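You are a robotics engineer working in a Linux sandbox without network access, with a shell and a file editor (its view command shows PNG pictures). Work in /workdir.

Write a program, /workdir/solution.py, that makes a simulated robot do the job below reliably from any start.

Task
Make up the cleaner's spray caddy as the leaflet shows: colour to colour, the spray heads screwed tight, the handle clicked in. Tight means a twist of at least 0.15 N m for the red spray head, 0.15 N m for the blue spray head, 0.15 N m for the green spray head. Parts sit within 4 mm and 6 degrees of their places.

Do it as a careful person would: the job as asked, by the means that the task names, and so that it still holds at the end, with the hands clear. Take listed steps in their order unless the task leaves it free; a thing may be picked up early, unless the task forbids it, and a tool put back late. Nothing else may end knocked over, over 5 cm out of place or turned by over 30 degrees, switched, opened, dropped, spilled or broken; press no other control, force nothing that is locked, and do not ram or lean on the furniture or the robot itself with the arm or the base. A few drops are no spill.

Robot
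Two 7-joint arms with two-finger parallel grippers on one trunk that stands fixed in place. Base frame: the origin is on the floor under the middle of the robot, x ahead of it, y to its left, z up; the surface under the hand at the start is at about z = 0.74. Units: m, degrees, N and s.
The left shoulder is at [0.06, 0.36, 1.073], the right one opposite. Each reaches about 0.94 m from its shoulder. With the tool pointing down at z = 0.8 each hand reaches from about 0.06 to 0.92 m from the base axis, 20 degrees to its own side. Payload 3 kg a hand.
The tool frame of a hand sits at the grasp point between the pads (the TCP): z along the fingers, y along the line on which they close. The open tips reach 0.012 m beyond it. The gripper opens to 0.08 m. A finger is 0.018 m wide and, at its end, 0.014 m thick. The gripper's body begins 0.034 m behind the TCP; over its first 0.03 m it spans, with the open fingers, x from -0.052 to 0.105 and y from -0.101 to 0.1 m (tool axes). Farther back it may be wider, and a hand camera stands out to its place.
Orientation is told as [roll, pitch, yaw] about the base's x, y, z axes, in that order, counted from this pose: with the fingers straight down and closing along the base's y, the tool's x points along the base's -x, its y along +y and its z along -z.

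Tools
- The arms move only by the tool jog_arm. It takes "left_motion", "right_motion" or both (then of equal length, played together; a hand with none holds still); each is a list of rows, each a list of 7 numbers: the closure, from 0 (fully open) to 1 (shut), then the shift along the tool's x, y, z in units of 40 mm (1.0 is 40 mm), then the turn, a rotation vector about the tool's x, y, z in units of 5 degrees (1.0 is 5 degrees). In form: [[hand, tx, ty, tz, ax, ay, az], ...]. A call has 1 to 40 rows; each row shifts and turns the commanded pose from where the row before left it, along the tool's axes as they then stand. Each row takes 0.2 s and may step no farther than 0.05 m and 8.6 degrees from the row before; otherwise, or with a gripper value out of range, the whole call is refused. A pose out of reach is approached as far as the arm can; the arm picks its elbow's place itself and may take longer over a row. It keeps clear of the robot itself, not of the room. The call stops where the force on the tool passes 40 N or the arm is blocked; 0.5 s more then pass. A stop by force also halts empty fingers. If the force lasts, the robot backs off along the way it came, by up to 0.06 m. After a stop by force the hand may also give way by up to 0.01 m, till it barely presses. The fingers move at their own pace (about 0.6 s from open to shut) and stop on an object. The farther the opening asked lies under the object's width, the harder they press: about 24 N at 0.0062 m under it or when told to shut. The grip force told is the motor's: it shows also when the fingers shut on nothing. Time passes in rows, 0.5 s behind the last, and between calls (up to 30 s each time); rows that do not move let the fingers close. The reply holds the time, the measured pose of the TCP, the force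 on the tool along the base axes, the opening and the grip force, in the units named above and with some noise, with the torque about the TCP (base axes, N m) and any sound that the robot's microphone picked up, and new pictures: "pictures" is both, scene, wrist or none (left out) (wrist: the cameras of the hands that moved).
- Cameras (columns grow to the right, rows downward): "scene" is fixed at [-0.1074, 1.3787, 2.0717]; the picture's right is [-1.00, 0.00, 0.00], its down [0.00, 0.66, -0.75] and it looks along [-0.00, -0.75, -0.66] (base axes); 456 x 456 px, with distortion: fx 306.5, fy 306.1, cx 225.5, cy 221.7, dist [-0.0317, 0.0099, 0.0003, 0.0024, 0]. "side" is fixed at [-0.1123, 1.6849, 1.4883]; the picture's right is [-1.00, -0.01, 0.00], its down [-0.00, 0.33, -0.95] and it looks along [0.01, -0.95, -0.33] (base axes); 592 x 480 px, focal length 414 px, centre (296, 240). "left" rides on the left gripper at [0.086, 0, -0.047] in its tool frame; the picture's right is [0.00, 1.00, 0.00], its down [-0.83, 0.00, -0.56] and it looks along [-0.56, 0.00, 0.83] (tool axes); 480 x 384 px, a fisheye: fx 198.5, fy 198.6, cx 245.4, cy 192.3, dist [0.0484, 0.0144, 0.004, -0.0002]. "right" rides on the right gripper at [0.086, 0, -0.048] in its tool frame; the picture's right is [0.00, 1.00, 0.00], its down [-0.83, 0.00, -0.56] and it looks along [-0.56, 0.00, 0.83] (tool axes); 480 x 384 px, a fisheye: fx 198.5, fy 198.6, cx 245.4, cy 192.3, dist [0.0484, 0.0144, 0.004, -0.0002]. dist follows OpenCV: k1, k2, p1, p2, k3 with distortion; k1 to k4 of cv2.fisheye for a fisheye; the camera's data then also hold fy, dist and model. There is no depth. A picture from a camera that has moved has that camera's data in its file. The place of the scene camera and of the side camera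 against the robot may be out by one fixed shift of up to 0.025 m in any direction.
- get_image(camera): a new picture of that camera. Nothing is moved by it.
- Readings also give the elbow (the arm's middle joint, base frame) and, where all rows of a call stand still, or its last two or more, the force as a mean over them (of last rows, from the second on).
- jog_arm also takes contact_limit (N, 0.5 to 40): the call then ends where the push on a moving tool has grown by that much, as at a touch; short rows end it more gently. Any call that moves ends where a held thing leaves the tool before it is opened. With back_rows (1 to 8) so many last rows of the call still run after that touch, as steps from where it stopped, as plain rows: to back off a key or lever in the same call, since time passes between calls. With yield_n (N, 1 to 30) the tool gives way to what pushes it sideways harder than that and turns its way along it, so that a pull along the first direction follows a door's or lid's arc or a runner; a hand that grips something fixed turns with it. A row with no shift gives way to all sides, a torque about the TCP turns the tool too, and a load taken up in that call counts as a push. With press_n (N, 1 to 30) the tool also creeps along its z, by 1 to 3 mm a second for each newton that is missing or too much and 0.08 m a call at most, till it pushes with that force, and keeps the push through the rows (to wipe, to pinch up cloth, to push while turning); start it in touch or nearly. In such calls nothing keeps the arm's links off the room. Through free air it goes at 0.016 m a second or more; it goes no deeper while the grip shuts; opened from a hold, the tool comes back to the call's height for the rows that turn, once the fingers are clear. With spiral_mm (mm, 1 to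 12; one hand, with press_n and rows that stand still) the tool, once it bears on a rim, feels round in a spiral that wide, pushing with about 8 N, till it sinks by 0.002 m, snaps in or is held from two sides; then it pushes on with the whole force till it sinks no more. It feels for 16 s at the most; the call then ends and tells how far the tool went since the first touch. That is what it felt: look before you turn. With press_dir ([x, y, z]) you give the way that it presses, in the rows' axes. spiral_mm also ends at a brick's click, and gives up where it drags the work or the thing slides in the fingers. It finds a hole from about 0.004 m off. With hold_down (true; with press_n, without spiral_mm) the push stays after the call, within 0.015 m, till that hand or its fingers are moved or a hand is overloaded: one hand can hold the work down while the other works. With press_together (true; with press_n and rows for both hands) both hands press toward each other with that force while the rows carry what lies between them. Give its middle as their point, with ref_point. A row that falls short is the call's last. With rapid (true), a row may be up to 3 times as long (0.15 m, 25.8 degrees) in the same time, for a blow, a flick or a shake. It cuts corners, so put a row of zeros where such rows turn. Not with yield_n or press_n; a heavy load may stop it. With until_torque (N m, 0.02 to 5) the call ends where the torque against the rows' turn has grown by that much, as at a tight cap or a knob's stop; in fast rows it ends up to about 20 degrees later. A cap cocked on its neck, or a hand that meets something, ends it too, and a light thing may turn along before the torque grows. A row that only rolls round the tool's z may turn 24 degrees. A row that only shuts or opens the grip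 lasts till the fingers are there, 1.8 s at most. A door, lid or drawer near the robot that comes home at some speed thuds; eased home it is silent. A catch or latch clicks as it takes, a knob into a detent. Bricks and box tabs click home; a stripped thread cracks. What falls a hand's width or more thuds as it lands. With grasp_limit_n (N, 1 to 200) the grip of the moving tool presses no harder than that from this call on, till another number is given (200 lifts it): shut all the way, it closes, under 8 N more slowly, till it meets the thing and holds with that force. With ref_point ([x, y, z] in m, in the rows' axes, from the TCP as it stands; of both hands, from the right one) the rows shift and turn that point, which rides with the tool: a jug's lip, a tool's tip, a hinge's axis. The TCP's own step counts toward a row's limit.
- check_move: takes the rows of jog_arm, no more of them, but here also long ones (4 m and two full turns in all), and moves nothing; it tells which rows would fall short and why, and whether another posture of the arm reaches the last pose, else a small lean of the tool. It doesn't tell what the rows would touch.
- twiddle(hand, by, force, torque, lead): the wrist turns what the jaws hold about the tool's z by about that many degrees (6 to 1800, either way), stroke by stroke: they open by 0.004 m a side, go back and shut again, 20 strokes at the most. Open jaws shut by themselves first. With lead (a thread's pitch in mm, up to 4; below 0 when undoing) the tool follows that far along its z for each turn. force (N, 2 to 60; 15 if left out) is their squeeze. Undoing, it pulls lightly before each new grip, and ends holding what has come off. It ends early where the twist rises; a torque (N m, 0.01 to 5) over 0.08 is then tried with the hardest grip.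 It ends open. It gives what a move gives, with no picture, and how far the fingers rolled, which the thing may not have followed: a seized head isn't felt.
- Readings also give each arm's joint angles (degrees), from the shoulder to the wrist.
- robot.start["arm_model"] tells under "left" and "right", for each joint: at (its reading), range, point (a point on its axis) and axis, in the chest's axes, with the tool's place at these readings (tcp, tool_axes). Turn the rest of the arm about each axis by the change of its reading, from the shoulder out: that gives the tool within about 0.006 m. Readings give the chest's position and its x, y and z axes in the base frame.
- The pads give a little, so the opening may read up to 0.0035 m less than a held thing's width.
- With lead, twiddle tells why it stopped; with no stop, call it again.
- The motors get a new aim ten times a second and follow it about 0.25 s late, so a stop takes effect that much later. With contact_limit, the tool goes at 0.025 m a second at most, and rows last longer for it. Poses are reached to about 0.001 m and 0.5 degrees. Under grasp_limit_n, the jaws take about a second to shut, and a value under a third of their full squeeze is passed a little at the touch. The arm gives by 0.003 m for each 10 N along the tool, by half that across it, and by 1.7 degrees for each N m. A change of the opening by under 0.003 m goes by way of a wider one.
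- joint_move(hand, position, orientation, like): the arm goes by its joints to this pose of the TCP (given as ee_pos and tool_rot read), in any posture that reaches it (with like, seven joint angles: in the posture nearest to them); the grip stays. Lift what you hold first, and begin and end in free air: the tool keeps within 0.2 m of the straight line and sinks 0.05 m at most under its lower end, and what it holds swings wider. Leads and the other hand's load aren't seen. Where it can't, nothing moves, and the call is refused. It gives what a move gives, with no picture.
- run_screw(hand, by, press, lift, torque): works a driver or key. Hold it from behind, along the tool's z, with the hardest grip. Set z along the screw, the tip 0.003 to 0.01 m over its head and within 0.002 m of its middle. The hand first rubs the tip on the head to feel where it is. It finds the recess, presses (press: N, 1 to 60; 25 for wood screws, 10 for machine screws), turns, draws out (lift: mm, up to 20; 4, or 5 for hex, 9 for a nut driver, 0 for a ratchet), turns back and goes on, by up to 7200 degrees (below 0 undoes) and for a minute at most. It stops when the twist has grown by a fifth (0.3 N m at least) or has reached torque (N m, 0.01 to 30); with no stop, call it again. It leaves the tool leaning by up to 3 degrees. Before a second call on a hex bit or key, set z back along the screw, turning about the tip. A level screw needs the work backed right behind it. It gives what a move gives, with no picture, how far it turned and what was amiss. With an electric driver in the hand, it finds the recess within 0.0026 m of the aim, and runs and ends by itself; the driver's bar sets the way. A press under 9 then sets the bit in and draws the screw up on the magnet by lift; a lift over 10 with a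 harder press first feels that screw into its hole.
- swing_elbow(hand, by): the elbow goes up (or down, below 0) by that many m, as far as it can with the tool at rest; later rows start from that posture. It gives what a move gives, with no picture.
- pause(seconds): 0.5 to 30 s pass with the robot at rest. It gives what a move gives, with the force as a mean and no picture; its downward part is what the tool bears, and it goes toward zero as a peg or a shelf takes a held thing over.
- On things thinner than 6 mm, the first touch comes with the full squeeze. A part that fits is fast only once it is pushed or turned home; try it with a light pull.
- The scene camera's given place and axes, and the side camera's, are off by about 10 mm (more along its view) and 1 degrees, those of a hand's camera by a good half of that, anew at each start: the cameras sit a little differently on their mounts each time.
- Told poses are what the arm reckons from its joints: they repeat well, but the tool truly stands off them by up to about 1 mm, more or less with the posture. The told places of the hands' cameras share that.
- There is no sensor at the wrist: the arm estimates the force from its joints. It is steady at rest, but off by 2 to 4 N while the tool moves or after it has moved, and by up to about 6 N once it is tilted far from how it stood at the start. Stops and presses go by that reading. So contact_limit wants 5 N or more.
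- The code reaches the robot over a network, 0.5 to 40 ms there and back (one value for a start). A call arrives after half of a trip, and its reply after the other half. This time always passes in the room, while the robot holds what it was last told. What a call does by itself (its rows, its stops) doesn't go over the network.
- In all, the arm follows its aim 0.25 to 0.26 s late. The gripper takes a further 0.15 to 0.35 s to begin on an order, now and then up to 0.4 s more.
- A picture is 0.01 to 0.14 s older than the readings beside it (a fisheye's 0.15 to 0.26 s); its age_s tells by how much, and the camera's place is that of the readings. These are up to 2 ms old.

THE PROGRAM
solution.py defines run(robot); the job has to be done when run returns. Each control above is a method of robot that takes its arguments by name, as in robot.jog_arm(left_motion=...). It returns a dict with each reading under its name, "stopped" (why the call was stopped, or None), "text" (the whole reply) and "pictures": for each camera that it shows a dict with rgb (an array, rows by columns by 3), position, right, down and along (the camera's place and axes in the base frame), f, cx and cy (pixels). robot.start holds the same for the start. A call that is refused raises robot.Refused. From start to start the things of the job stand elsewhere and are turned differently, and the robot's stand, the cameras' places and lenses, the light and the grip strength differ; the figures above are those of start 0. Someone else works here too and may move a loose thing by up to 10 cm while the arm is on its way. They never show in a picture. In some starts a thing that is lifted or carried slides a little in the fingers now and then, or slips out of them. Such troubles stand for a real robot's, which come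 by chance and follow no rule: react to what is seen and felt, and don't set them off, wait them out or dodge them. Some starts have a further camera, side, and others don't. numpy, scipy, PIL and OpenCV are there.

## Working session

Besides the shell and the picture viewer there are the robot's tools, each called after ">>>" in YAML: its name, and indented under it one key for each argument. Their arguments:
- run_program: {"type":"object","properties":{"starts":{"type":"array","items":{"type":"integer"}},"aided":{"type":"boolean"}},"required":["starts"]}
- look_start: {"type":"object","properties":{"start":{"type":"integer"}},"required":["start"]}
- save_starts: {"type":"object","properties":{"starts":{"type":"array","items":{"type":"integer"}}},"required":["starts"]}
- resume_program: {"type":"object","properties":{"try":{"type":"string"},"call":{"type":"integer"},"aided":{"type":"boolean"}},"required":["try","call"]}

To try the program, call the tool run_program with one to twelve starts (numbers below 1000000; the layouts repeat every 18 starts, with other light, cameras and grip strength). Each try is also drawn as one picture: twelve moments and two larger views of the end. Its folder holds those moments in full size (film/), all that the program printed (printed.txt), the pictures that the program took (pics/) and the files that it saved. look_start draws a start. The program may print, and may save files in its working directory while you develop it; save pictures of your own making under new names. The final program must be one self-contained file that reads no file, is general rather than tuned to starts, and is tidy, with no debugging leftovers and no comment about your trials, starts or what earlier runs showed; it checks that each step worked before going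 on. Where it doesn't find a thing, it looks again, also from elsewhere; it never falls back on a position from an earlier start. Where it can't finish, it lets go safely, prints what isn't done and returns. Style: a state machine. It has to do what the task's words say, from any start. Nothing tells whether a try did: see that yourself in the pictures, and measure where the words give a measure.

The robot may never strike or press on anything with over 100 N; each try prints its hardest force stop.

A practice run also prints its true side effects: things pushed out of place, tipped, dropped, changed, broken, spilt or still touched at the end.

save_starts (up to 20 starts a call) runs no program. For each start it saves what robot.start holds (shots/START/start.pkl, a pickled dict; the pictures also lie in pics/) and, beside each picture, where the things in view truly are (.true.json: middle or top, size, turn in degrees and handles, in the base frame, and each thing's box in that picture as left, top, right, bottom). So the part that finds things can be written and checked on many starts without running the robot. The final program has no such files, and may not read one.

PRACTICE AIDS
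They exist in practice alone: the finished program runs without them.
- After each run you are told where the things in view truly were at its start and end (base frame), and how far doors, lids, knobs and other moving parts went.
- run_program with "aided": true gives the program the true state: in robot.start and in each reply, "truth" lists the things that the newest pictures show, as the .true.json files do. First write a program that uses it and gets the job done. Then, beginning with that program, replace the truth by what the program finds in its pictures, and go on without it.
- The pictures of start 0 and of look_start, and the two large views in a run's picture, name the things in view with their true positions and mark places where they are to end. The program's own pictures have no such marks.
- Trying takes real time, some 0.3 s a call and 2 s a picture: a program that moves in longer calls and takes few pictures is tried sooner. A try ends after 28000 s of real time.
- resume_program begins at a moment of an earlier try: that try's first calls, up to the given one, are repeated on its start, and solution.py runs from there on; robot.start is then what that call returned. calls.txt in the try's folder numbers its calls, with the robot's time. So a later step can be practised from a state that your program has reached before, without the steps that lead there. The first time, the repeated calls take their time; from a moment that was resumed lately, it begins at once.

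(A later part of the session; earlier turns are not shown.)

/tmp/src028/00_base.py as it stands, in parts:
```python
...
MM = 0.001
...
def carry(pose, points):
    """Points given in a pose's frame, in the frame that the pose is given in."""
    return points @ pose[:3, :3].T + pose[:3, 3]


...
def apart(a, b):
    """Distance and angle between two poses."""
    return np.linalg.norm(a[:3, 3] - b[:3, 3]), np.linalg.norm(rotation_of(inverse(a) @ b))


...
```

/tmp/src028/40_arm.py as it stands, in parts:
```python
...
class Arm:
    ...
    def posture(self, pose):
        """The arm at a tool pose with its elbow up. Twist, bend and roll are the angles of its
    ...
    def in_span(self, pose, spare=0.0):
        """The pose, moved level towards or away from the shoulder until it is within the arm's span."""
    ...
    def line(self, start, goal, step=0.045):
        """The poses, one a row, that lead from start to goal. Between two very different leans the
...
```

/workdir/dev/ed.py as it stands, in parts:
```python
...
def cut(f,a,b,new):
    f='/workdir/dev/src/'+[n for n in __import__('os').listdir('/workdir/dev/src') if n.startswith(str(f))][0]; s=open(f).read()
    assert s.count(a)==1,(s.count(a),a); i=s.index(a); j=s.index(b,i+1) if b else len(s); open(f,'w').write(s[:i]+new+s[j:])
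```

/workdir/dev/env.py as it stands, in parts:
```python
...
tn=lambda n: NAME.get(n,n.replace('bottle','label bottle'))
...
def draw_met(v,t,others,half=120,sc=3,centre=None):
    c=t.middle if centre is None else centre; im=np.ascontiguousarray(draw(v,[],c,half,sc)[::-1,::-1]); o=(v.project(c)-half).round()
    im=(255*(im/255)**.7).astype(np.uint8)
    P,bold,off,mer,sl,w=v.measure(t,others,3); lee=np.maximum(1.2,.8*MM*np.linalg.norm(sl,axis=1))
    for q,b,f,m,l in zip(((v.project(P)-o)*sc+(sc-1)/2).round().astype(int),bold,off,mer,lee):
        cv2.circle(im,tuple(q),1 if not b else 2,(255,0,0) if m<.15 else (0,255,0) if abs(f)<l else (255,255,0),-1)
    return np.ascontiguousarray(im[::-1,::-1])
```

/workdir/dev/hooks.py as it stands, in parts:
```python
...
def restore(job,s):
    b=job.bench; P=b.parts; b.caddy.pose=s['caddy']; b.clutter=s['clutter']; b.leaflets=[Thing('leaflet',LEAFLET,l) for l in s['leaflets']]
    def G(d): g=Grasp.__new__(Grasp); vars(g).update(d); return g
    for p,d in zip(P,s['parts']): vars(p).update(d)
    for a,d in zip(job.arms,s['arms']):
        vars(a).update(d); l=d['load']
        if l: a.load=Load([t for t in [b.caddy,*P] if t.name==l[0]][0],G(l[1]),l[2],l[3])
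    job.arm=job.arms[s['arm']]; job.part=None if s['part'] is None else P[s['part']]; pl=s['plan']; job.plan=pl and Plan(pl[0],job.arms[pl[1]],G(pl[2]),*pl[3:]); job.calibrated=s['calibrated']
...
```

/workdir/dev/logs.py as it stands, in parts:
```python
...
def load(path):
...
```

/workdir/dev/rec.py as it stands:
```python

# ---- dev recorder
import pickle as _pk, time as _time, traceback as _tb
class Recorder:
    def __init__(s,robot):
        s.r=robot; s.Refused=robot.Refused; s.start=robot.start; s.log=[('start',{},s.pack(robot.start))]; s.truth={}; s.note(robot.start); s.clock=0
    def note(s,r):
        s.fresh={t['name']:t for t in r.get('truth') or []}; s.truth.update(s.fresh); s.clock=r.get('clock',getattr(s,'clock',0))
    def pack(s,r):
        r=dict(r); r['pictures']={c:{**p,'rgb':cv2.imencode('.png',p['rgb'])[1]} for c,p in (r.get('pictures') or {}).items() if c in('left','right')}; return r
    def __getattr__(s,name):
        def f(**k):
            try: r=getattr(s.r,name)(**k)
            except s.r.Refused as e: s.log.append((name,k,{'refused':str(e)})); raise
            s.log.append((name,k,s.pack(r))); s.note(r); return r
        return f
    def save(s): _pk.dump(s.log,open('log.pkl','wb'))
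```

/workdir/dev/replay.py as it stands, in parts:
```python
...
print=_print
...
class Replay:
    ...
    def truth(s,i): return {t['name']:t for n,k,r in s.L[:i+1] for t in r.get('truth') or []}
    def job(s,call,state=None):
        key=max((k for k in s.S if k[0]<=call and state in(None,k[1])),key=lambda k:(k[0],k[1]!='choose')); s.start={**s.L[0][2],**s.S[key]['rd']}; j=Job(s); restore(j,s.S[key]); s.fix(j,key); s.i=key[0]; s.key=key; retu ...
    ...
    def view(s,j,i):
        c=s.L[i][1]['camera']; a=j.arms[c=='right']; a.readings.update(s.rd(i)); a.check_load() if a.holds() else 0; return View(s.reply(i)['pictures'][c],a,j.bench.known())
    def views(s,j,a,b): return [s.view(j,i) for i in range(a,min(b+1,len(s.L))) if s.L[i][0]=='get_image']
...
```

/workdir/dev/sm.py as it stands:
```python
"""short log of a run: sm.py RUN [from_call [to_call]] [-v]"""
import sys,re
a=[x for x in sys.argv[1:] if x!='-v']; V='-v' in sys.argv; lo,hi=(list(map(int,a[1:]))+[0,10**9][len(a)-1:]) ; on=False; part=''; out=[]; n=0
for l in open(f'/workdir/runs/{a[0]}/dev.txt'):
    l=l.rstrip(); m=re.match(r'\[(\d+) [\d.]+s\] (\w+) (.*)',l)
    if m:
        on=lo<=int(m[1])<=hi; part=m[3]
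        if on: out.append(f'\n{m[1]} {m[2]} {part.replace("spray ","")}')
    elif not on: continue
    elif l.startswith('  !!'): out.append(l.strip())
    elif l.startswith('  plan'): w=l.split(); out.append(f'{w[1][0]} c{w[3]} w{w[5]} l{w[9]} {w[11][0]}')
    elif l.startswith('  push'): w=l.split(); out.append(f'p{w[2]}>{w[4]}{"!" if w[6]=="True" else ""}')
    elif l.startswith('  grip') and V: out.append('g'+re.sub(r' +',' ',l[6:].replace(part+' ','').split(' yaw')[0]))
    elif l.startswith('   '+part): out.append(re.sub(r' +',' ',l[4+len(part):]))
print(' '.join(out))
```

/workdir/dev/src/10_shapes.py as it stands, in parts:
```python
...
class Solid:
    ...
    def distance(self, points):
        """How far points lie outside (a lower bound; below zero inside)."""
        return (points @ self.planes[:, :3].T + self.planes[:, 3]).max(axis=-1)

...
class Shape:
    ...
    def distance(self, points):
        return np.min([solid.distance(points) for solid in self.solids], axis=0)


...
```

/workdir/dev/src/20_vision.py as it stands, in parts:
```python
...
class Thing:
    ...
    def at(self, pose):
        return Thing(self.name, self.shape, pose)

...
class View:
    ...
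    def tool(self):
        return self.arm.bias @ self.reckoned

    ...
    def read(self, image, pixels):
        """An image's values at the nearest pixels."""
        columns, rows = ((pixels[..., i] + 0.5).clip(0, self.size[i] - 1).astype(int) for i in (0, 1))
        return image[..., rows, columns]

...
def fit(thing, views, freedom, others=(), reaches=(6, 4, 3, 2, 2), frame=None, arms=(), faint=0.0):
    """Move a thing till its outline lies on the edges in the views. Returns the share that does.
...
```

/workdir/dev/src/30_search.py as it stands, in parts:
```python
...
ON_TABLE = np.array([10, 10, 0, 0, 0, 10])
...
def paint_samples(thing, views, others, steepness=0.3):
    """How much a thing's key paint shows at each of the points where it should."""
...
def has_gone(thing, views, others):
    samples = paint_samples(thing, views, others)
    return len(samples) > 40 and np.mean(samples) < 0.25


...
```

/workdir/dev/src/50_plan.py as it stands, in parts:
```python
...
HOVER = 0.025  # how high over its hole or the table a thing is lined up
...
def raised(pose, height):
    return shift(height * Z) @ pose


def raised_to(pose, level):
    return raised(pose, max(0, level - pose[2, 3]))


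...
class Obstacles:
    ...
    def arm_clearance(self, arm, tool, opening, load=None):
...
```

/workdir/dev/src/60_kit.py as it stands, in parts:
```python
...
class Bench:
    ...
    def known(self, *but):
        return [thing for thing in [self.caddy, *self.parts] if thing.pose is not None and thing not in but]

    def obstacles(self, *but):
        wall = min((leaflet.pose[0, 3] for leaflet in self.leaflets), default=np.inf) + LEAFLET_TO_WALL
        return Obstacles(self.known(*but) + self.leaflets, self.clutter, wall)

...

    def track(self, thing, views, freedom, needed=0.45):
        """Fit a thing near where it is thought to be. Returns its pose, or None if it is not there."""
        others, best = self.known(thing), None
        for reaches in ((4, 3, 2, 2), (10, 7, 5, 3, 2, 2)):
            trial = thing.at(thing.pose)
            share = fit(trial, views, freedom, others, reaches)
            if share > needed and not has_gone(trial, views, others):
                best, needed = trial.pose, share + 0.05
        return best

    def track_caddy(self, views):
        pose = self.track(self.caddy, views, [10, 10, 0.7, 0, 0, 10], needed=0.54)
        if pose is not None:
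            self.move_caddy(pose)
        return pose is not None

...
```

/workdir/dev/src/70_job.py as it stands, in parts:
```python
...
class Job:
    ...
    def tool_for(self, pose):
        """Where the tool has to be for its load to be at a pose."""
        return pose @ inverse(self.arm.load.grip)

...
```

```bash
cd /workdir/dev; python3 sm.py 028_start64 | sed -n '11,18p' | cut -c1-220; cat > t10.py <<'E'
from replay import *
R=Replay('028_start64'); ks=[k for k in sorted(R.S) if k[1]=='pick'][3:7]; ims=[]
for k in ks:
    j=R.job(*k); b=j.bench; t=j.part; V=R.views(j,k[0],k[0]+12)[:2]; T=R.truth(k[0]+8)[tn(t.name)]
    print(k,t.name,'err',(t.middle-T['centre'])/MM,t.lean)
    for some,fr in ((V[1:],ON_TABLE),(V,[6,6,1,1,1,6])):
        for reaches in ((4,3,2,2),(10,7,5,3,2,2)):
            tr=t.at(t.pose); sh=fit(tr,some,fr,b.known(t),reaches); s=paint_samples(tr,some,b.known(t)); print('  ',len(some),f'{sh:.2f}',(tr.middle-T['centre'])/MM,len(s),f'{np.mean(s):.2f}')
    if k in ks[1:3]: ims+=[draw_met(v,tr,b.known(t),45,5,carry(t.pose,.1*Z)) for v in V]
cv2.imwrite('/workdir/view/a.png',np.vstack([np.hstack(ims[:2]),np.hstack(ims[2:])])[...,::-1])
E
OMP_NUM_THREADS=1 python3 t10.py
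```

```text
133 PICK blue refill p45.0>44.7 r c2.5 w11 l0 T err [ 0.7 -0.5 -0.7] tilt 0.4/0 yaw 48.5/-90.0 foot 0.828 
145 PUT_IN blue refill p116.0>115.8 err [-0. 0.2 -0.1] tilt 0.7/0 yaw -63.6/158.0 foot 0.779 
157 PICK green refill !! [164] the green refill is no longer where it was r c2.6 w11 l0 T err [-0. -0.3 0.4] tilt 0.4/0 yaw 6.1/-90.0 foot 0.745 
164 RECOVER green refill err [-0. -0.3 0.4] tilt 0.4/0 yaw 6.1/-90.0 foot 0.745 
166 SURVEY green refill err [ 0. -0. 0.3] tilt 0.3/0 yaw 5.5/-90.0 foot 0.745 
212 PICK green refill !! [220] the green refill is no longer where it was r c2.5 w11 l0 T err [ 0. -0. 0.3] tilt 0.3/0 yaw -174.5/-90.0 foot 0.745 
220 RECOVER green refill err [ 0. -0. 0.3] tilt 0.3/0 yaw -174.5/-90.0 foot 0.745 
222 SURVEY green refill err [0.2 0. 0.6] tilt 0.4/0 yaw -174.6/-90.0 foot 0.745 
(107, 'pick') red refill err [-0.4   0.18  0.7 ] 0.14566817237601143
   1 0.77 [-0.48 -0.09  0.7 ] 73 0.91
   1 0.75 [-0.45 -0.09  0.7 ] 73 0.91
   2 0.86 [-0.31  0.04  0.59] 159 0.88
   2 0.86 [-0.3   0.03  0.59] 159 0.88
(133, 'pick') blue refill err [-0.15 -0.13  0.55] 0.4896088614040751
   1 0.75 [-0.78 -1.04  0.55] 63 0.79
   1 0.75 [-0.77 -1.05  0.55] 63 0.79
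   2 0.72 [ 0.12 -0.3  -0.06] 100 0.74
   2 0.71 [ 0.14 -0.27 -0.06] 100 0.74
(157, 'pick') green refill err [-0.04 -0.29  0.41] 0.4338796004932836
   1 0.87 [-0.19 -0.65  0.41] 67 0.85
   1 0.87 [-0.19 -0.65  0.41] 67 0.85
   2 0.79 [-0.18 -0.68  0.51] 69 0.82
   2 0.79 [-0.18 -0.69  0.51] 69 0.82
(212, 'pick') green refill err [ 0.02 -0.02  0.35] 0.3204902499614356
   1 0.86 [ 0.04 -0.34  0.35] 66 0.81
   1 0.86 [ 0.05 -0.34  0.35] 66 0.81
   2 0.90 [ 0.25 -0.13  0.33] 145 0.85
   2 0.90 [ 0.25 -0.13  0.33] 145 0.85
```

View /workdir/view/a.png

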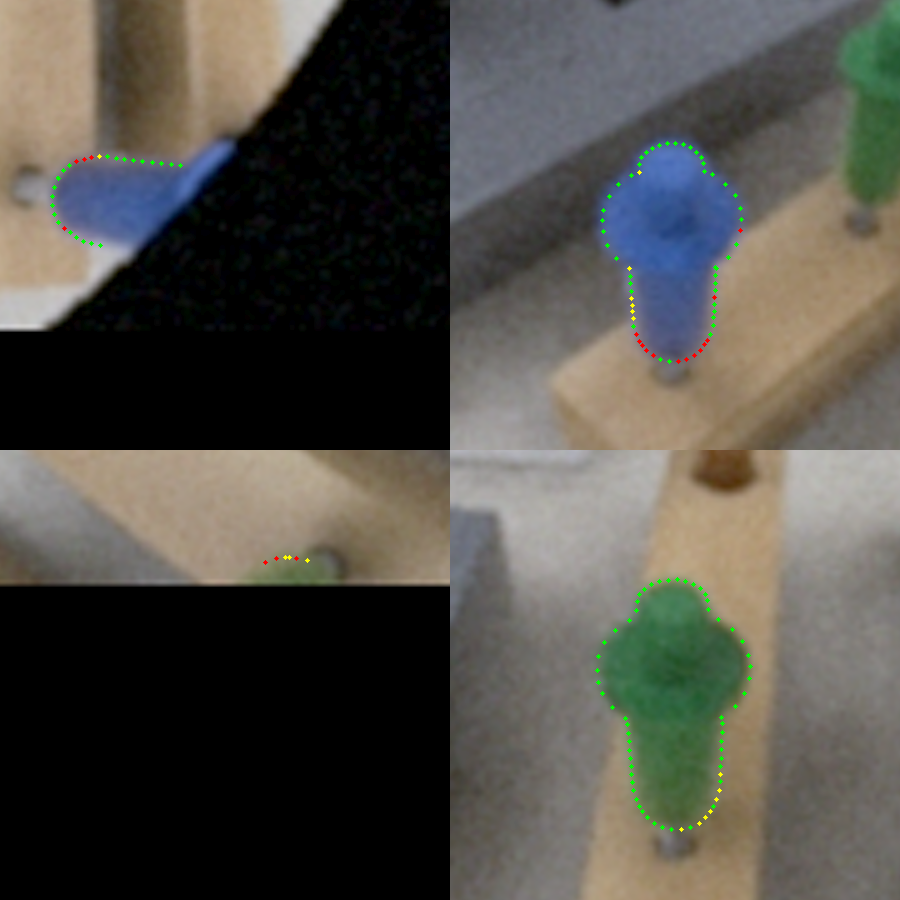

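```bash
cd /workdir/dev; sed -i 's/R.views(j,k\[0\],/R.views(j,k[0]+1,/' t10.py; OMP_NUM_THREADS=1 python3 t10.py
```

```text
(107, 'pick') red refill err [-0.4   0.18  0.7 ] 0.14566817237601143
   1 0.82 [-0.53 -0.29  0.7 ] 56 0.89
   1 0.82 [-0.53 -0.28  0.7 ] 56 0.89
   2 0.82 [-0.49  0.08  0.52] 129 0.90
   2 0.81 [-0.5   0.08  0.53] 129 0.90
(133, 'pick') blue refill err [-0.15 -0.13  0.55] 0.4896088614040751
   1 0.71 [-0.66  0.29  0.55] 66 0.91
   1 0.71 [-0.66  0.3   0.55] 66 0.91
   2 0.70 [-0.02 -0.09 -0.19] 129 0.88
   2 0.71 [-0.08 -0.08 -0.19] 129 0.88
(157, 'pick') green refill err [-0.04 -0.29  0.41] 0.4338796004932836
   1 0.43 [-0.46  0.25  0.41] 68 0.63
   1 0.43 [-0.45  0.25  0.41] 68 0.63
   2 0.69 [-0.17 -0.55  0.6 ] 135 0.73
   2 0.69 [-0.14 -0.55  0.6 ] 135 0.73
(212, 'pick') green refill err [ 0.02 -0.02  0.35] 0.3204902499614356
   1 0.35 [-0.34  0.5   0.35] 56 0.68
   1 0.35 [-0.35  0.5   0.35] 56 0.68
   2 0.65 [-0.16 -0.09  0.59] 122 0.74
   2 0.65 [-0.17 -0.1   0.59] 122 0.74
```

View /workdir/view/a.png

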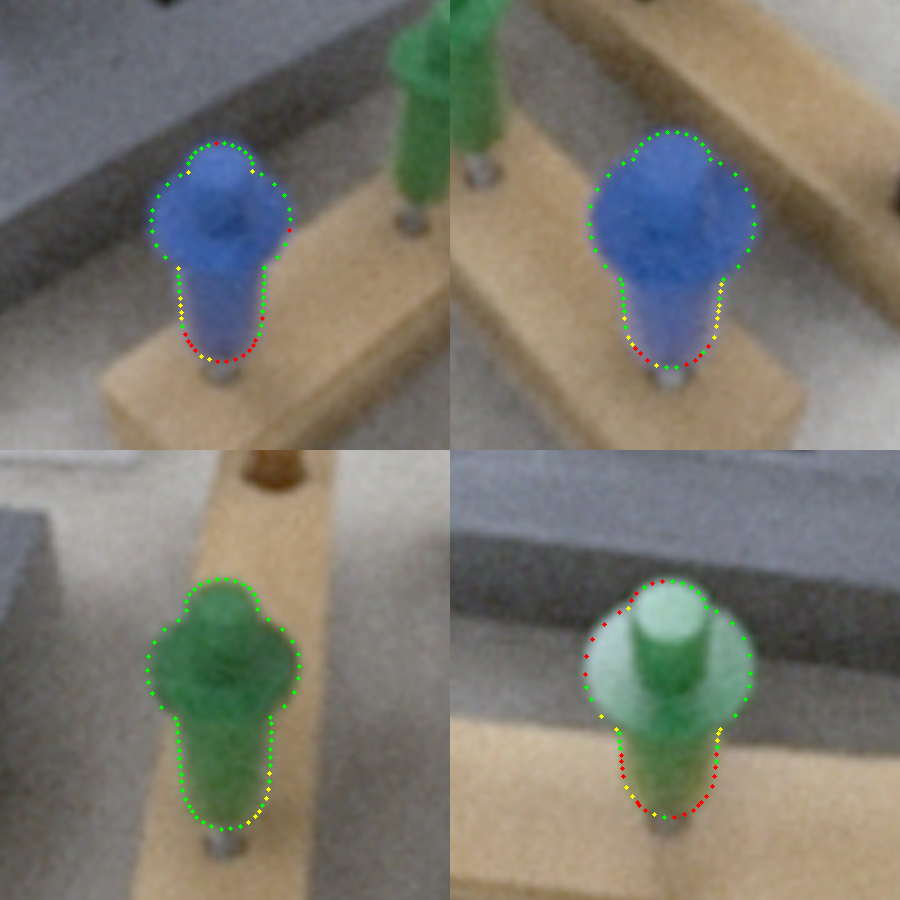

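```bash
cd /workdir/dev; python3 sm.py 028_start73 | grep -B1 -A2 '!!' | cut -c1-200; cat > t10.py <<'E'
from replay import *
import re
R=Replay('028_start73'); cs=[int(m) for m in re.findall(r'!! \[(\d+)\] the caddy',open('/workdir/runs/028_start73/dev.txt').read())]; ims=[]
for c in cs:
    j=R.job(c,'recover'); b=j.bench; t=b.caddy; V=[R.view(j,c)]; T=R.truth(c)[tn(t.name)]
    for reaches in ((4,3,2,2),(10,7,5,3,2,2)):
        tr=t.at(t.pose); sh=fit(tr,V,[10, 10, 0.7, 0, 0, 10],b.known(t),reaches); s=paint_samples(tr,V,b.known(t)); print('  ',c,f'{sh:.2f}',(tr.middle-T['centre'])/MM,len(s),f'{np.mean(s):.2f}')
    ims+=[draw_met(v,tr,b.known(t),160,2,carry(v.tool,.1*Z)) for v in V]
cv2.imwrite('/workdir/view/a.png',np.hstack(ims)[...,::-1])
E
OMP_NUM_THREADS=1 python3 t10.py
```

```text
428 PICK squeegee p45.0>45.2 l c3.2 w8 l15 T err [ 0.3 -0.6 0.2] tilt 0.4/0 yaw -90.1/-90.0 foot 0.799 
441 PUT_IN squeegee !! [445] the caddy is no longer where it was err [ 0.3 -0.1 -0.1] tilt 0.2/0 yaw 47.1/47.0 foot 0.806 
445 RECOVER squeegee err [ 0.4 -0. 0.1] tilt 0.4/0 yaw 47.1/47.0 foot 0.868 
446 PUT_IN squeegee !! [450] the caddy is no longer where it was err [ 0.4 -0.2 0.1] tilt 0.2/0 yaw 47.2/47.0 foot 0.806 
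450 RECOVER squeegee err [ 0.6 -0.3 0.6] tilt 0.3/0 yaw 47.2/47.0 foot 0.867 
451 PUT_IN squeegee p52.0>50.4! err [-0.1 0.2 0.5] tilt 0.3/0 yaw 46.6/47.0 foot 0.746 
   445 0.50 [-0.43  0.37  0.36] 219 0.79
   445 0.53 [-0.43  0.37  0.36] 219 0.79
   450 0.46 [0.16 0.22 0.37] 220 0.79
   450 0.46 [0.16 0.22 0.36] 220 0.79
```

View /workdir/view/a.png

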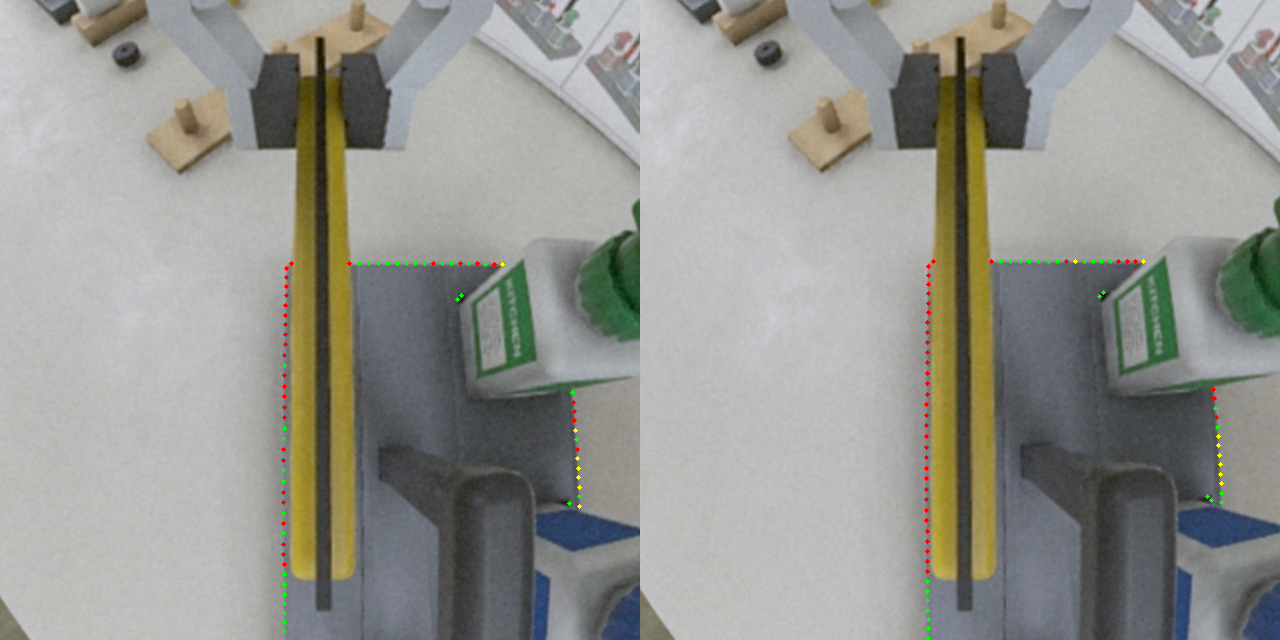

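```bash
cd /workdir/dev; cat > /tmp/e.py <<'E'
from ed import *
cut(60,'    def track(self','    def track_caddy','''    def track(self, thing, views, freedom, needed=0.45):
        """Fit a thing near where it is thought to be. Returns its pose, or None if it is not there.

        Glare can spoil much of a single view, so less will do there to show that nothing has moved.
        """
        others, best, to_beat = self.known(thing), None, 0.0
        for reaches in ((4, 3, 2, 2), (10, 7, 5, 3, 2, 2)):
            trial = thing.at(thing.pose)
            share = fit(trial, views, freedom, others, reaches)
            unmoved = len(views) == 1 and apart(trial.pose, thing.pose)[0] < 2 * MM
            if share > max(needed - 0.22 * unmoved, to_beat) and not has_gone(trial, views, others):
                best, to_beat = trial.pose, share + 0.05
        return best

''')
E
PYTHONPATH=. python3 /tmp/e.py; grep -n -A3 "return best" src/60_kit.py; cat > m1.py <<'E'
"""margins of the checks over recorded runs -> /tmp/marg_*.pkl"""
from replay import *
out=[]
for d in sorted(glob.glob('/workdir/runs/02[678]_start*'))[int(sys.argv[1])::2]:
    run=d.split('/')[-1]; R=Replay(run); ks=sorted(R.S,key=lambda k:(k[0],k[1]!='choose'))
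    for k,k2 in zip(ks,ks[1:]):
        if k[1] not in('pick','screw','put_in') or k2[0]==k[0]: continue
        I=[i for i in range(k[0]+1,k2[0]+1) if R.L[i][0]=='get_image']
        if not I: continue
        try: j
        except NameError: j=R.job(*k)
        restore(j,R.S[k2 if k[1]=='put_in' else k]); b=j.bench; t=j.part; T=R.truth(I[-1])
        def rec(kind,t,V,fr=None):
            e=np.linalg.norm(t.middle-T[tn(t.name)]['centre'])/MM; tr=t.at(t.pose); sh=fit(tr,V,fr,b.known(t),(4,3,2,2)) if fr is not None else 1
            s=paint_samples(tr,V,b.known(t)); out.append((kind,run,I[-1],t.name,round(e,1),round(float(sh),2),round(float(np.mean(s)),2) if len(s)>40 else 1,round(apart(tr.pose,t.pose)[0]/MM,1)))
        if k[1]=='pick' and len(I)==2:
            V=[R.view(j,i) for i in I]; rec('app1',t,V[1:],ON_TABLE); rec('app2',t,V,[6,6,1,1,1,6])
            for o in b.known(t):
                if o.distance(t.middle)<.12: rec('nb',o,V[1:])
        if k[1]=='screw': rec('screw',t,[R.view(j,I[0])],[2,2,.5,0,0,10])
        if k[1]=='put_in' and k2[1]=='choose': rec('confirm',t,[R.view(j,i) for i in I[-2:]],[3,3,6,3,3,5])
pickle.dump(out,open(f'/tmp/marg_{sys.argv[1]}.pkl','wb'))
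E
time sh par.sh m1.py 0 1; python3 - <<'E'
import pickle
O=sum((pickle.load(open(f'/tmp/marg_{i}.pkl','rb')) for i in (0,1)),[])
f=lambda o:f"{o[1][:3]}_{o[1][9:]}:{o[2]} {o[3][:9]} e{o[4]} s{o[5]} p{o[6]} d{o[7]}"
for kind in ('app1','app2','nb','screw','confirm'):
    A=[o for o in O if o[0]==kind and o[4]<6]; print(kind,len(A))
    if kind!='nb': print('  share',' | '.join(f(o) for o in sorted(A,key=lambda o:o[5]) if o[1]!='028_start64')[:260])
    print('  paint',' | '.join(f(o) for o in sorted(A,key=lambda o:o[6]))[:260])
    print('  moved',' | '.join(f(o) for o in sorted([o for o in O if o[0]==kind and o[4]>=6],key=lambda o:-o[5]))[:260])
E
```

```text
154:        return best
155-
156-    def track_caddy(self, views):
157-        pose = self.track(self.caddy, views, [10, 10, 0.7, 0, 0, 10], needed=0.54)
app1 483
  share 026_37:533 handle e0.7 s0.42 p0.69 d2.5 | 026_37:1280 handle e1.3 s0.42 p0.69 d1.8 | 026_37:1226 handle e1.8 s0.43 p0.73 d1.7 | 026_37:587 handle e0.9 s0.46 p0.68 d2.5 | 026_52:164 green ref e1.1 s0.48 p0.7 d0.6 | 027_60:690 brush e0.1 s0.5 p0.95 d0.6 | 027_55
  paint 026_38:71 blue bott e0.7 s0.89 p0.43 d0.6 | 027_61:72 blue bott e1.0 s0.89 p0.46 d0.7 | 028_65:73 blue bott e1.2 s0.91 p0.47 d0.6 | 028_66:95 green bot e1.0 s0.94 p0.49 d0.3 | 026_50:93 green bot e0.8 s0.91 p0.49 d0.4 | 027_53:50 red bottl e1.0 s0.88 p0.49 d0.
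  moved 027_56:278 red spray e7.0 s0.73 p0.98 d5.6 | 028_74:211 red spray e6.0 s0.7 p0.98 d4.2 | 026_38:207 red spray e7.0 s0.68 p0.98 d4.8 | 026_41:191 red spray e112.3 s0.0 p0.0 d2.9 | 027_62:645 green spr e89.2 s0.0 p0.0 d1.8 | 028_68:410 blue spra e55.6 s0.0 p0.04
app2 483
  share 026_37:587 handle e0.9 s0.56 p0.55 d1.2 | 026_37:533 handle e0.7 s0.57 p0.56 d1.3 | 026_37:1226 handle e1.8 s0.59 p0.59 d0.3 | 026_52:116 red refil e1.1 s0.59 p0.71 d0.2 | 026_37:1280 handle e1.3 s0.6 p0.59 d0.8 | 028_69:137 red refil e0.5 s0.61 p0.8 d0.8 | 02
  paint 026_48:72 blue bott e1.4 s0.91 p0.44 d1.0 | 027_60:71 blue bott e1.1 s0.95 p0.49 d0.5 | 028_66:72 blue bott e0.8 s0.95 p0.49 d0.9 | 026_42:73 blue bott e1.0 s0.96 p0.51 d0.8 | 026_37:587 handle e0.9 s0.56 p0.55 d1.2 | 026_37:533 handle e0.7 s0.57 p0.56 d1.3 | 
  moved 028_74:211 red spray e6.0 s0.86 p0.98 d6.3 | 027_56:278 red spray e7.0 s0.73 p0.98 d6.4 | 028_72:367 green spr e96.1 s0.58 p0.71 d0.6 | 026_41:191 red spray e112.3 s0.54 p0.7 d0.5 | 027_62:645 green spr e89.2 s0.5 p0.6 d0.8 | 028_68:410 blue spra e55.6 s0.48 p
nb 858
  paint 027_56:348 blue bott e0.8 s1.0 p0.31 d0.0 | 028_75:449 caddy e0.5 s1.0 p0.37 d0.0 | 027_53:50 green bot e1.1 s1.0 p0.41 d0.0 | 027_59:455 caddy e0.3 s1.0 p0.43 d0.0 | 027_49:153 blue bott e1.7 s1.0 p0.44 d0.0 | 028_72:560 caddy e0.7 s1.0 p0.44 d0.0 | 026_49:91
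  moved 
screw 431
  share 028_72:494 green spr e0.9 s0.68 p0.98 d0.8 | 027_59:388 red spray e1.2 s0.68 p0.97 d0.5 | 026_38:448 blue spra e1.5 s0.69 p0.97 d1.4 | 028_70:284 red spray e0.6 s0.7 p0.98 d0.3 | 027_53:375 blue spra e1.1 s0.7 p0.96 d0.3 | 028_71:428 blue spra e2.7 s0.71 p0.93
  paint 026_37:305 blue spra e1.4 s0.89 p0.9 d0.5 | 027_54:430 blue spra e0.6 s0.89 p0.9 d0.4 | 027_55:456 blue spra e1.5 s0.84 p0.9 d0.9 | 027_54:398 blue spra e1.2 s0.9 p0.91 d0.2 | 027_54:406 blue spra e0.6 s0.82 p0.91 d0.2 | 027_54:414 blue spra e0.4 s0.86 p0.91 d
  moved 
confirm 352
  share 026_48:182 green ref e1.2 s0.66 p0.73 d0.5 | 026_41:183 green ref e0.5 s0.67 p0.8 d0.5 | 027_54:746 brush e0.4 s0.71 p0.95 d0.1 | 028_72:600 brush e0.4 s0.73 p0.96 d0.1 | 026_43:734 brush e0.6 s0.74 p0.99 d0.1 | 028_70:688 brush e0.4 s0.74 p0.95 d0.0 | 026_50:
  paint 026_42:88 blue bott e1.5 s0.95 p0.42 d0.0 | 027_60:86 blue bott e1.7 s0.95 p0.44 d0.1 | 028_66:88 blue bott e1.6 s0.96 p0.5 d0.0 | 026_48:88 blue bott e1.6 s0.95 p0.57 d0.0 | 028_74:86 blue bott e1.5 s0.96 p0.69 d0.0 | 026_50:87 blue bott e1.6 s0.96 p0.69 d0.0
  moved 
real	0m51.774s
user	1m37.505s
sys	0m1.190s
```

```bash
cd /workdir/dev; for r in 028_start74 027_start56; do grep -n "red spray head" ../runs/$r/dev.txt | head -6 | cut -c1-150; done; python3 sm.py 028_start66 | sed -n '/PICK green spr/,$p' | grep -v SCREW | cut -c1-260; python3 sm.py 028_start75 | grep -B2 -A3 '!!' | cut -c1-220
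```

```text
9:   red spray head err [-0.5 -0.1  0.1] tilt 0.0/0 yaw -175.1/-175.0 foot 0.74
75:[186 371.8s] PICK red spray head
78:   red spray head err [-8.7  5.3  0.8] tilt 0.2/0 yaw 149.7/149.0 foot 0.764
79:[198 397.3s] SET_ASIDE red spray head
80:  grip [200] [-2.3 -0.1  1.3] [ 0.6 -3.6  0.1] red spray head err [0.  6.7 1.3] tilt 3.8/0 yaw 89.6/89.0 foot 0.764
82:   red spray head err [0.  6.  0.1] tilt 0.0/0 yaw 90.0/88.0 foot 0.74
2:askew red spray head
11:   red spray head err [-1.  -0.1  0.1] tilt 0.0/0 yaw -175.1/-175.0 foot 0.74
46:   red spray head err [-0.8  0.2  0.1] tilt 0.0/0 yaw -174.8/-175.0 foot 0.74
102:[253 556.1s] PICK red spray head
105:   red spray head err [-3.9  2.7 -0.2] tilt 0.5/3 yaw 150.0/150.0 foot 0.763
106:[265 581.2s] SET_ASIDE red spray head
239 SCREW red head p45.0>45.1 err [-0.6 -0.1 0.4] tilt 0.3/0 yaw -179.6/-180.0 foot 0.865 
248 PICK blue head p45.0>44.4 l c1.7 w24 l0 T err [-0. -0.5 0.4] tilt 0.2/0 yaw -82.9/-83.0 foot 0.765 
260 PUT_IN blue head !! [261] the blue spray head has slipped out of the fingers err [ 17.4 -149.9 211.9] tilt 0.1/0 yaw -83.0/-101.0 foot 0.74 
261 RECOVER blue head err [ 17.4 -149.9 0.2] tilt 0.1/0 yaw -83.0/-101.0 foot 0.74 
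263 SURVEY blue head err [-0.3 -0.2 0.1] tilt 0.0/0 yaw -100.6/-101.0 foot 0.74 
307 PICK blue head p45.0>45.6 l c1.7 w24 l0 T err [0.1 0.5 0.5] tilt 0.5/0 yaw -100.7/-101.0 foot 0.764 
--
365 SCREW blue head p45.0>45.1 err [-1.1 1.2 0.9] tilt 0.2/0 yaw 178.3/179.0 foot 0.865 
374 PICK green head p45.0>45.4 l c3.1 w24 l15 T err [0.2 0.4 0.3] tilt 0.3/0 yaw -9.6/-9.0 foot 0.766 
386 PUT_IN green head !! [387] the green spray head has slipped out of the fingers err [-56.7 -18.5 162.1] tilt 0.6/180 yaw -9.5/9.0 foot 0.74 
387 RECOVER green head err [-56.7 -18.5 0.4] tilt 0.6/180 yaw -9.5/9.0 foot 0.74 
389 SURVEY green head err [-0.1 0.5 0.1] tilt 180.0/180 yaw -170.6/9.0 foot 0.74 
441 PICK green head p45.0>44.9 l c14.5 w33 l44 F err [-0.6 -0.3 1. ] tilt 179.9/180 yaw -170.2/10.0 foot 0.765 
454 SET_ASIDE green head !! [454] there is no free way for the left hand err [-0.6 -0.3 1. ] tilt 179.9/180 yaw -170.2/10.0 foot 0.765 
454 RECOVER green head p11.0>8.9 err [ 1. -1. 0.3] tilt 97.0/97 yaw 135.0/-47.0 foot 0.735 
461 SURVEY green head err [0.1 0.4 0.4] tilt 97.0/97 yaw 133.0/-47.0 foot 0.735 
515 PICK green head p45.0>45.1 l c11.0 w74 l0 F err [-0.2 0.3 1. ] tilt 96.9/97 yaw 132.8/-48.0 foot 0.76 
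```

```bash
cd /workdir/dev; python3 sm.py 028_start66 | sed -n '/PICK green head/,$p' | grep -v SCREW | cut -c1-330; cat > t10.py <<'E'
from replay import *
R=Replay('028_start75'); j=R.job(454,'set_aside'); a=j.arm; O=j.bench.obstacles(j.part); goal=j.tool_for(raised(j.plan.end,HOVER))
print(a.aim[:3,3],a.aim[:3,2],np.round(a.posture(a.aim)[:4],2),goal[:3,3],goal[:3,2],np.round(a.posture(goal)[:4],2),O.arm_clearance(a,a.aim,a.opening,a.load),O.arm_clearance(a,goal,a.opening,a.load))
for spare,h in itertools.product((0,.1),(.84,.92,1,1.1)):
    tops=[a.in_span(raised_to(p,h),spare) for p in (a.aim,goal)]; P=[p for leg in zip([a.aim,*tops],[*tops,goal]) for p in a.line(*leg,step=.02)]
    print(spare,h,min(a.posture(p).stretch for p in P).round(3),max(a.posture(p).stretch for p in P).round(3),[round(O.arm_clearance(a,p,a.opening,a.load)/MM) for p in P][:14])
E
OMP_NUM_THREADS=1 python3 t10.py
```

```text
344 PICK green head p45.0>44.4 l c19.9 w33 l31 F err [-1.6 -0.2 0.7] tilt 96.5/97 yaw 139.4/-44.0 foot 0.76 
356 SET_ASIDE green head p11.0>9.0! err [-2. -0. 0.3] tilt 97.0/97 yaw 0.0/178.0 foot 0.735 
363 PICK green head p45.0>45.5 l c8.9 w74 l49 F err [-0.1 -0.2 0.6] tilt 97.1/97 yaw -2.8/178.0 foot 0.76 
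374 SET_ASIDE green head p11.0>9.3! err [ 0. -0. 0.1] tilt 0.0/0 yaw 0.0/0.0 foot 0.74 
380 PICK green head p45.0>44.8 r c2.3 w24 l0 T err [ 5.5 0.1 19. ] tilt 0.3/18 yaw 0.2/0.0 foot 0.736 
393 PUT_IN green head !! [395] the green spray head no longer sits in the fingers as it should err [-0. -0.6 0.5] tilt 16.7/18 yaw -77.5/-77.0 foot 0.918 
395 RECOVER green head p11.0>10.2 err [ 0. -0. 0.1] tilt 0.0/0 yaw 45.0/45.0 foot 0.74 
402 SURVEY green head err [-0.7 0.1 0.1] tilt 0.0/0 yaw 44.7/45.0 foot 0.74 
446 PICK green head p45.0>45.4 r c2.2 w24 l0 T err [0.7 0.4 0. ] tilt 0.3/0 yaw 44.9/45.0 foot 0.765 
458 PUT_IN green head !! [459] the green spray head has slipped out of the fingers err [ 53.1 -57.3 87. ] tilt 0.3/74 yaw 13.1/44.0 foot 0.729 
459 RECOVER green head err [ 53.1 -57.3 -2.8] tilt 0.3/74 yaw 13.1/44.0 foot 0.729 
461 SURVEY green head err [ 0.1 -0.2 0.8] tilt 74.3/74 yaw 42.5/44.0 foot 0.729 
517 PICK green head p45.0>45.5 l c4.2 w24 l44 T err [-0.4 0. 0.9] tilt 74.3/74 yaw 42.7/44.0 foot 0.754 
529 PUT_IN green head p40.0>30.7! p13.4>4.4! p12.8>3.3! p13.5>2.7! p15.1>5.7! p13.5>1.8! p15.2>5.4! p13.5>12.1 err [0.3 0.3 0.7] tilt 0.8/0 yaw -77.6/-78.0 foot 0.871 
611 PICK handle p45.0>44.6 r c1.7 w18 l0 T err [-0. -0.3 0. ] tilt 0.2/0 yaw 0.1/0.0 foot 0.803 
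623 PUT_IN handle p46.0>43.6 err [-0.2 0.2 0.3] tilt 0.2/0 yaw -4.0/-4.0 foot 0.753 
634 CLICK handle p20.0>9.8! err [-0.2 -0.8 1.3] tilt 0.2/0 yaw -4.0/-4.0 foot 0.752 
639 PICK squeegee p45.0>44.5 r c5.2 w8 l8 T err [-0.4 -0.4 1.1] tilt 0.4/0 yaw -179.9/0.0 foot 0.803 
651 PUT_IN squeegee p50.3>9.9! p44.3>4.4! p44.5>3.8! p44.3>3.7! p44.3>3.9! p44.6>3.4! p44.5>4.4! p44.5>4.4! p44.4>3.7! p44.3>4.6! p44.0>3.3! p44.3>3.5! p44.3>3.5! p44.3>3.8! p44.2>4.0! p44.0>3.6! p44.2>3.5! p44.2>3.8! p44.0>3.5! p44.2>4.1! !! [735] the squeegee does not go in err [-2.7 -0. 4.5] tilt 0.1/4 yaw -3.8/176.0 foot 0.7
735 RECOVER squeegee err [-3. 0.3 4.5] tilt 0.2/4 yaw -3.8/176.0 foot 0.838 
736 PUT_IN squeegee p52.0>11.6! p43.5>4.0! p43.5>3.8! p43.6>3.3! p43.4>4.0! p43.4>3.9! p43.6>4.1! p43.3>3.8! p43.2>4.1! p43.5>3.9! p43.3>3.8! p43.4>3.9! p43.4>4.1! p43.3>3.6! p43.7>4.1! p43.3>3.5! p43.5>3.6! p43.4>3.9! p43.2>3.2! p43.5>4.1! !! [820] the squeegee does not go in err [-2.3 0.8 3.7] tilt 0.4/4 yaw -4.0/176.0 foot 0.
820 RECOVER squeegee err [-2.5 0.5 3. ] tilt 0.4/4 yaw -4.0/176.0 foot 0.839 
821 PUT_IN squeegee p52.0>12.5! p42.9>3.7! p43.1>4.1! p43.5>3.9! p43.3>4.2! p43.2>3.6! p43.3>4.0! p43.3>4.0! p43.1>4.0! p43.2>3.9! p43.0>3.9! p43.0>3.4! p43.2>40.2 err [ 0.2 0.3 -0.1] tilt 0.2/0 yaw -3.8/176.0 foot 0.746 
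880 PICK brush p45.0>45.2 r c2.2 w25 l0 T err [ 0.2 -0.1 0.1] tilt 0.2/0 yaw -147.4/-90.0 foot 0.828 
892 PUT_IN brush p52.0>51.2 err [ 0.1 -0.1 0.2] tilt 0.5/0 yaw -139.3/-82.0 foot 0.746 
903 INSPECT None
[0.79 0.23 0.82] [ 0.12 -0.68 -0.72] [  0.64  58.08  52.82 -71.63] [0.47 0.12 0.79] [-0.45 -0.45 -0.78] [ 0.46 45.46 53.27 73.41] 0.01659330159928435 0.009055655254941217
0 0.84 0.455 0.638 [25, 25, 25, 25, 25, 25, 19, 6, -4, -13, -21, -28, -28, -29]
0 0.92 0.451 0.637 [25, 25, 25, 25, 25, 25, 25, 25, 25, 25, 25, 25, 25, 25]
0 1 0.452 0.637 [25, 25, 25, 25, 25, 25, 25, 25, 25, 25, 25, 25, 25, 25]
0 1.1 0.452 0.649 [25, 25, 25, 25, 25, 25, 25, 25, 25, 25, 25, 25, 25, 25]
0.1 0.84 0.455 0.626 [25, 25, 25, 25, 25, 25, 25, 25, 10, -1, -11, -19, -22, -21]
0.1 0.92 0.451 0.633 [25, 25, 25, 25, 25, 25, 25, 25, 25, 25, 25, 25, 25, 25]
0.1 1 0.452 0.635 [25, 25, 25, 25, 25, 25, 25, 25, 25, 25, 25, 25, 25, 25]
0.1 1.1 0.452 0.635 [25, 25, 25, 25, 25, 25, 25, 25, 25, 25, 25, 25, 25, 25]
```

```bash
cd /workdir/dev; sed -n '/^\[651 /,/^\[880/p' ../runs/028_start66/dev.txt | grep grip | awk 'NR<9 || NR%7==0 || NR>54' | cut -c1-170; cat > t10.py <<'E'
from replay import *
R=Replay('028_start66'); j=R.job(651,'put_in'); a=j.arm; t=j.part; print(a.load.grasp.tool[:3,3]/MM,a.load.grasp.tool[:3,:3]); I=[i for i in range(652,700) if R.L[i][0]=='get_image']; ims=[]
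for i in (I[1],I[2],I[3],I[8]):
    v=R.view(j,i); ims.append(draw_met(v,t,j.bench.known(t),130,2,carry(v.tool,np.array([.02,0,.02]))))
cv2.imwrite('/workdir/view/a.png',np.vstack([np.hstack(ims[:2]),np.hstack(ims[2:])])[...,::-1]); print(I)
E
OMP_NUM_THREADS=1 python3 t10.py
```

```text
  grip [653] [ 0.2 -0.1  0.3] [0.1 0.  0.1] squeegee err [-3.3 -0.1  4.2] tilt 0.3/5 yaw -4.1/176.0 foot 0.926
  grip [655] [ 0.  0. -0.] [0. 0. 0.] squeegee err [-3.1 -0.3  4.2] tilt 0.3/5 yaw -4.1/176.0 foot 0.798
  grip [659] [ 0.  0. -0.] [0. 0. 0.] squeegee err [-3.   0.2  4.6] tilt 0.2/5 yaw -4.1/176.0 foot 0.778
  grip [663] [ 0.  0. -0.] [0. 0. 0.] squeegee err [-3.7  0.5  4.9] tilt 0.3/4 yaw -3.9/176.0 foot 0.778
  grip [667] [ 0.  0. -0.] [0. 0. 0.] squeegee err [-2.8  0.4  4.7] tilt 0.3/4 yaw -3.9/176.0 foot 0.778
  grip [671] [ 0.  0. -0.] [0. 0. 0.] squeegee err [-3.3  0.7  4.6] tilt 0.5/4 yaw -3.8/176.0 foot 0.778
  grip [675] [ 0.  0. -0.] [0. 0. 0.] squeegee err [-2.7  0.3  4.9] tilt 0.5/4 yaw -3.8/176.0 foot 0.778
  grip [679] [ 0.  0. -0.] [0. 0. 0.] squeegee err [-3.4  0.4  4.8] tilt 0.5/4 yaw -3.8/176.0 foot 0.778
  grip [703] [ 0.  0. -0.] [0. 0. 0.] squeegee err [-2.7  0.5  4.6] tilt 0.1/4 yaw -3.8/176.0 foot 0.778
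  grip [731] [ 0.  0. -0.] [0. 0. 0.] squeegee err [-3.1 -0.1  3.5] tilt 0.1/4 yaw -3.8/176.0 foot 0.778
  grip [756] [ 0.  0. -0.] [0. 0. 0.] squeegee err [-3.1  0.2  3.9] tilt 0.1/4 yaw -4.0/176.0 foot 0.778
  grip [784] [ 0.  0. -0.] [0. 0. 0.] squeegee err [-3.   0.6  2.9] tilt 0.1/4 yaw -4.0/176.0 foot 0.778
  grip [812] [ 0.  0. -0.] [0. 0. 0.] squeegee err [-2.7  1.   3.7] tilt 0.3/4 yaw -4.0/176.0 foot 0.778
  grip [837] [0. 0. 0.] [0. 0. 0.] squeegee err [-2.7  0.7  4.1] tilt 0.8/3 yaw -4.2/176.0 foot 0.778
  grip [861] [0. 0. 0.] [0. 0. 0.] squeegee err [-2.1  1.   2.8] tilt 0.3/3 yaw -3.8/177.0 foot 0.779
  grip [865] [0. 0. 0.] [0. 0. 0.] squeegee err [-2.   0.8  3.5] tilt 0.3/3 yaw -3.8/177.0 foot 0.779
  grip [869] [0. 0. 0.] [0. 0. 0.] squeegee err [-2.   0.9  2.6] tilt 0.3/3 yaw -3.8/177.0 foot 0.779
  grip [873] [0. 0. 0.] [0. 0. 0.] squeegee err [-1.8  0.1  2.8] tilt 0.3/3 yaw -3.8/177.0 foot 0.779
[ 42.7    0.   101.95] [[ 0.99  0.   -0.14]
 [ 0.   -1.    0.  ]
 [-0.14  0.   -0.99]]
[653, 655, 659, 663, 667, 671, 675, 679, 683, 687, 691, 695, 699]
```

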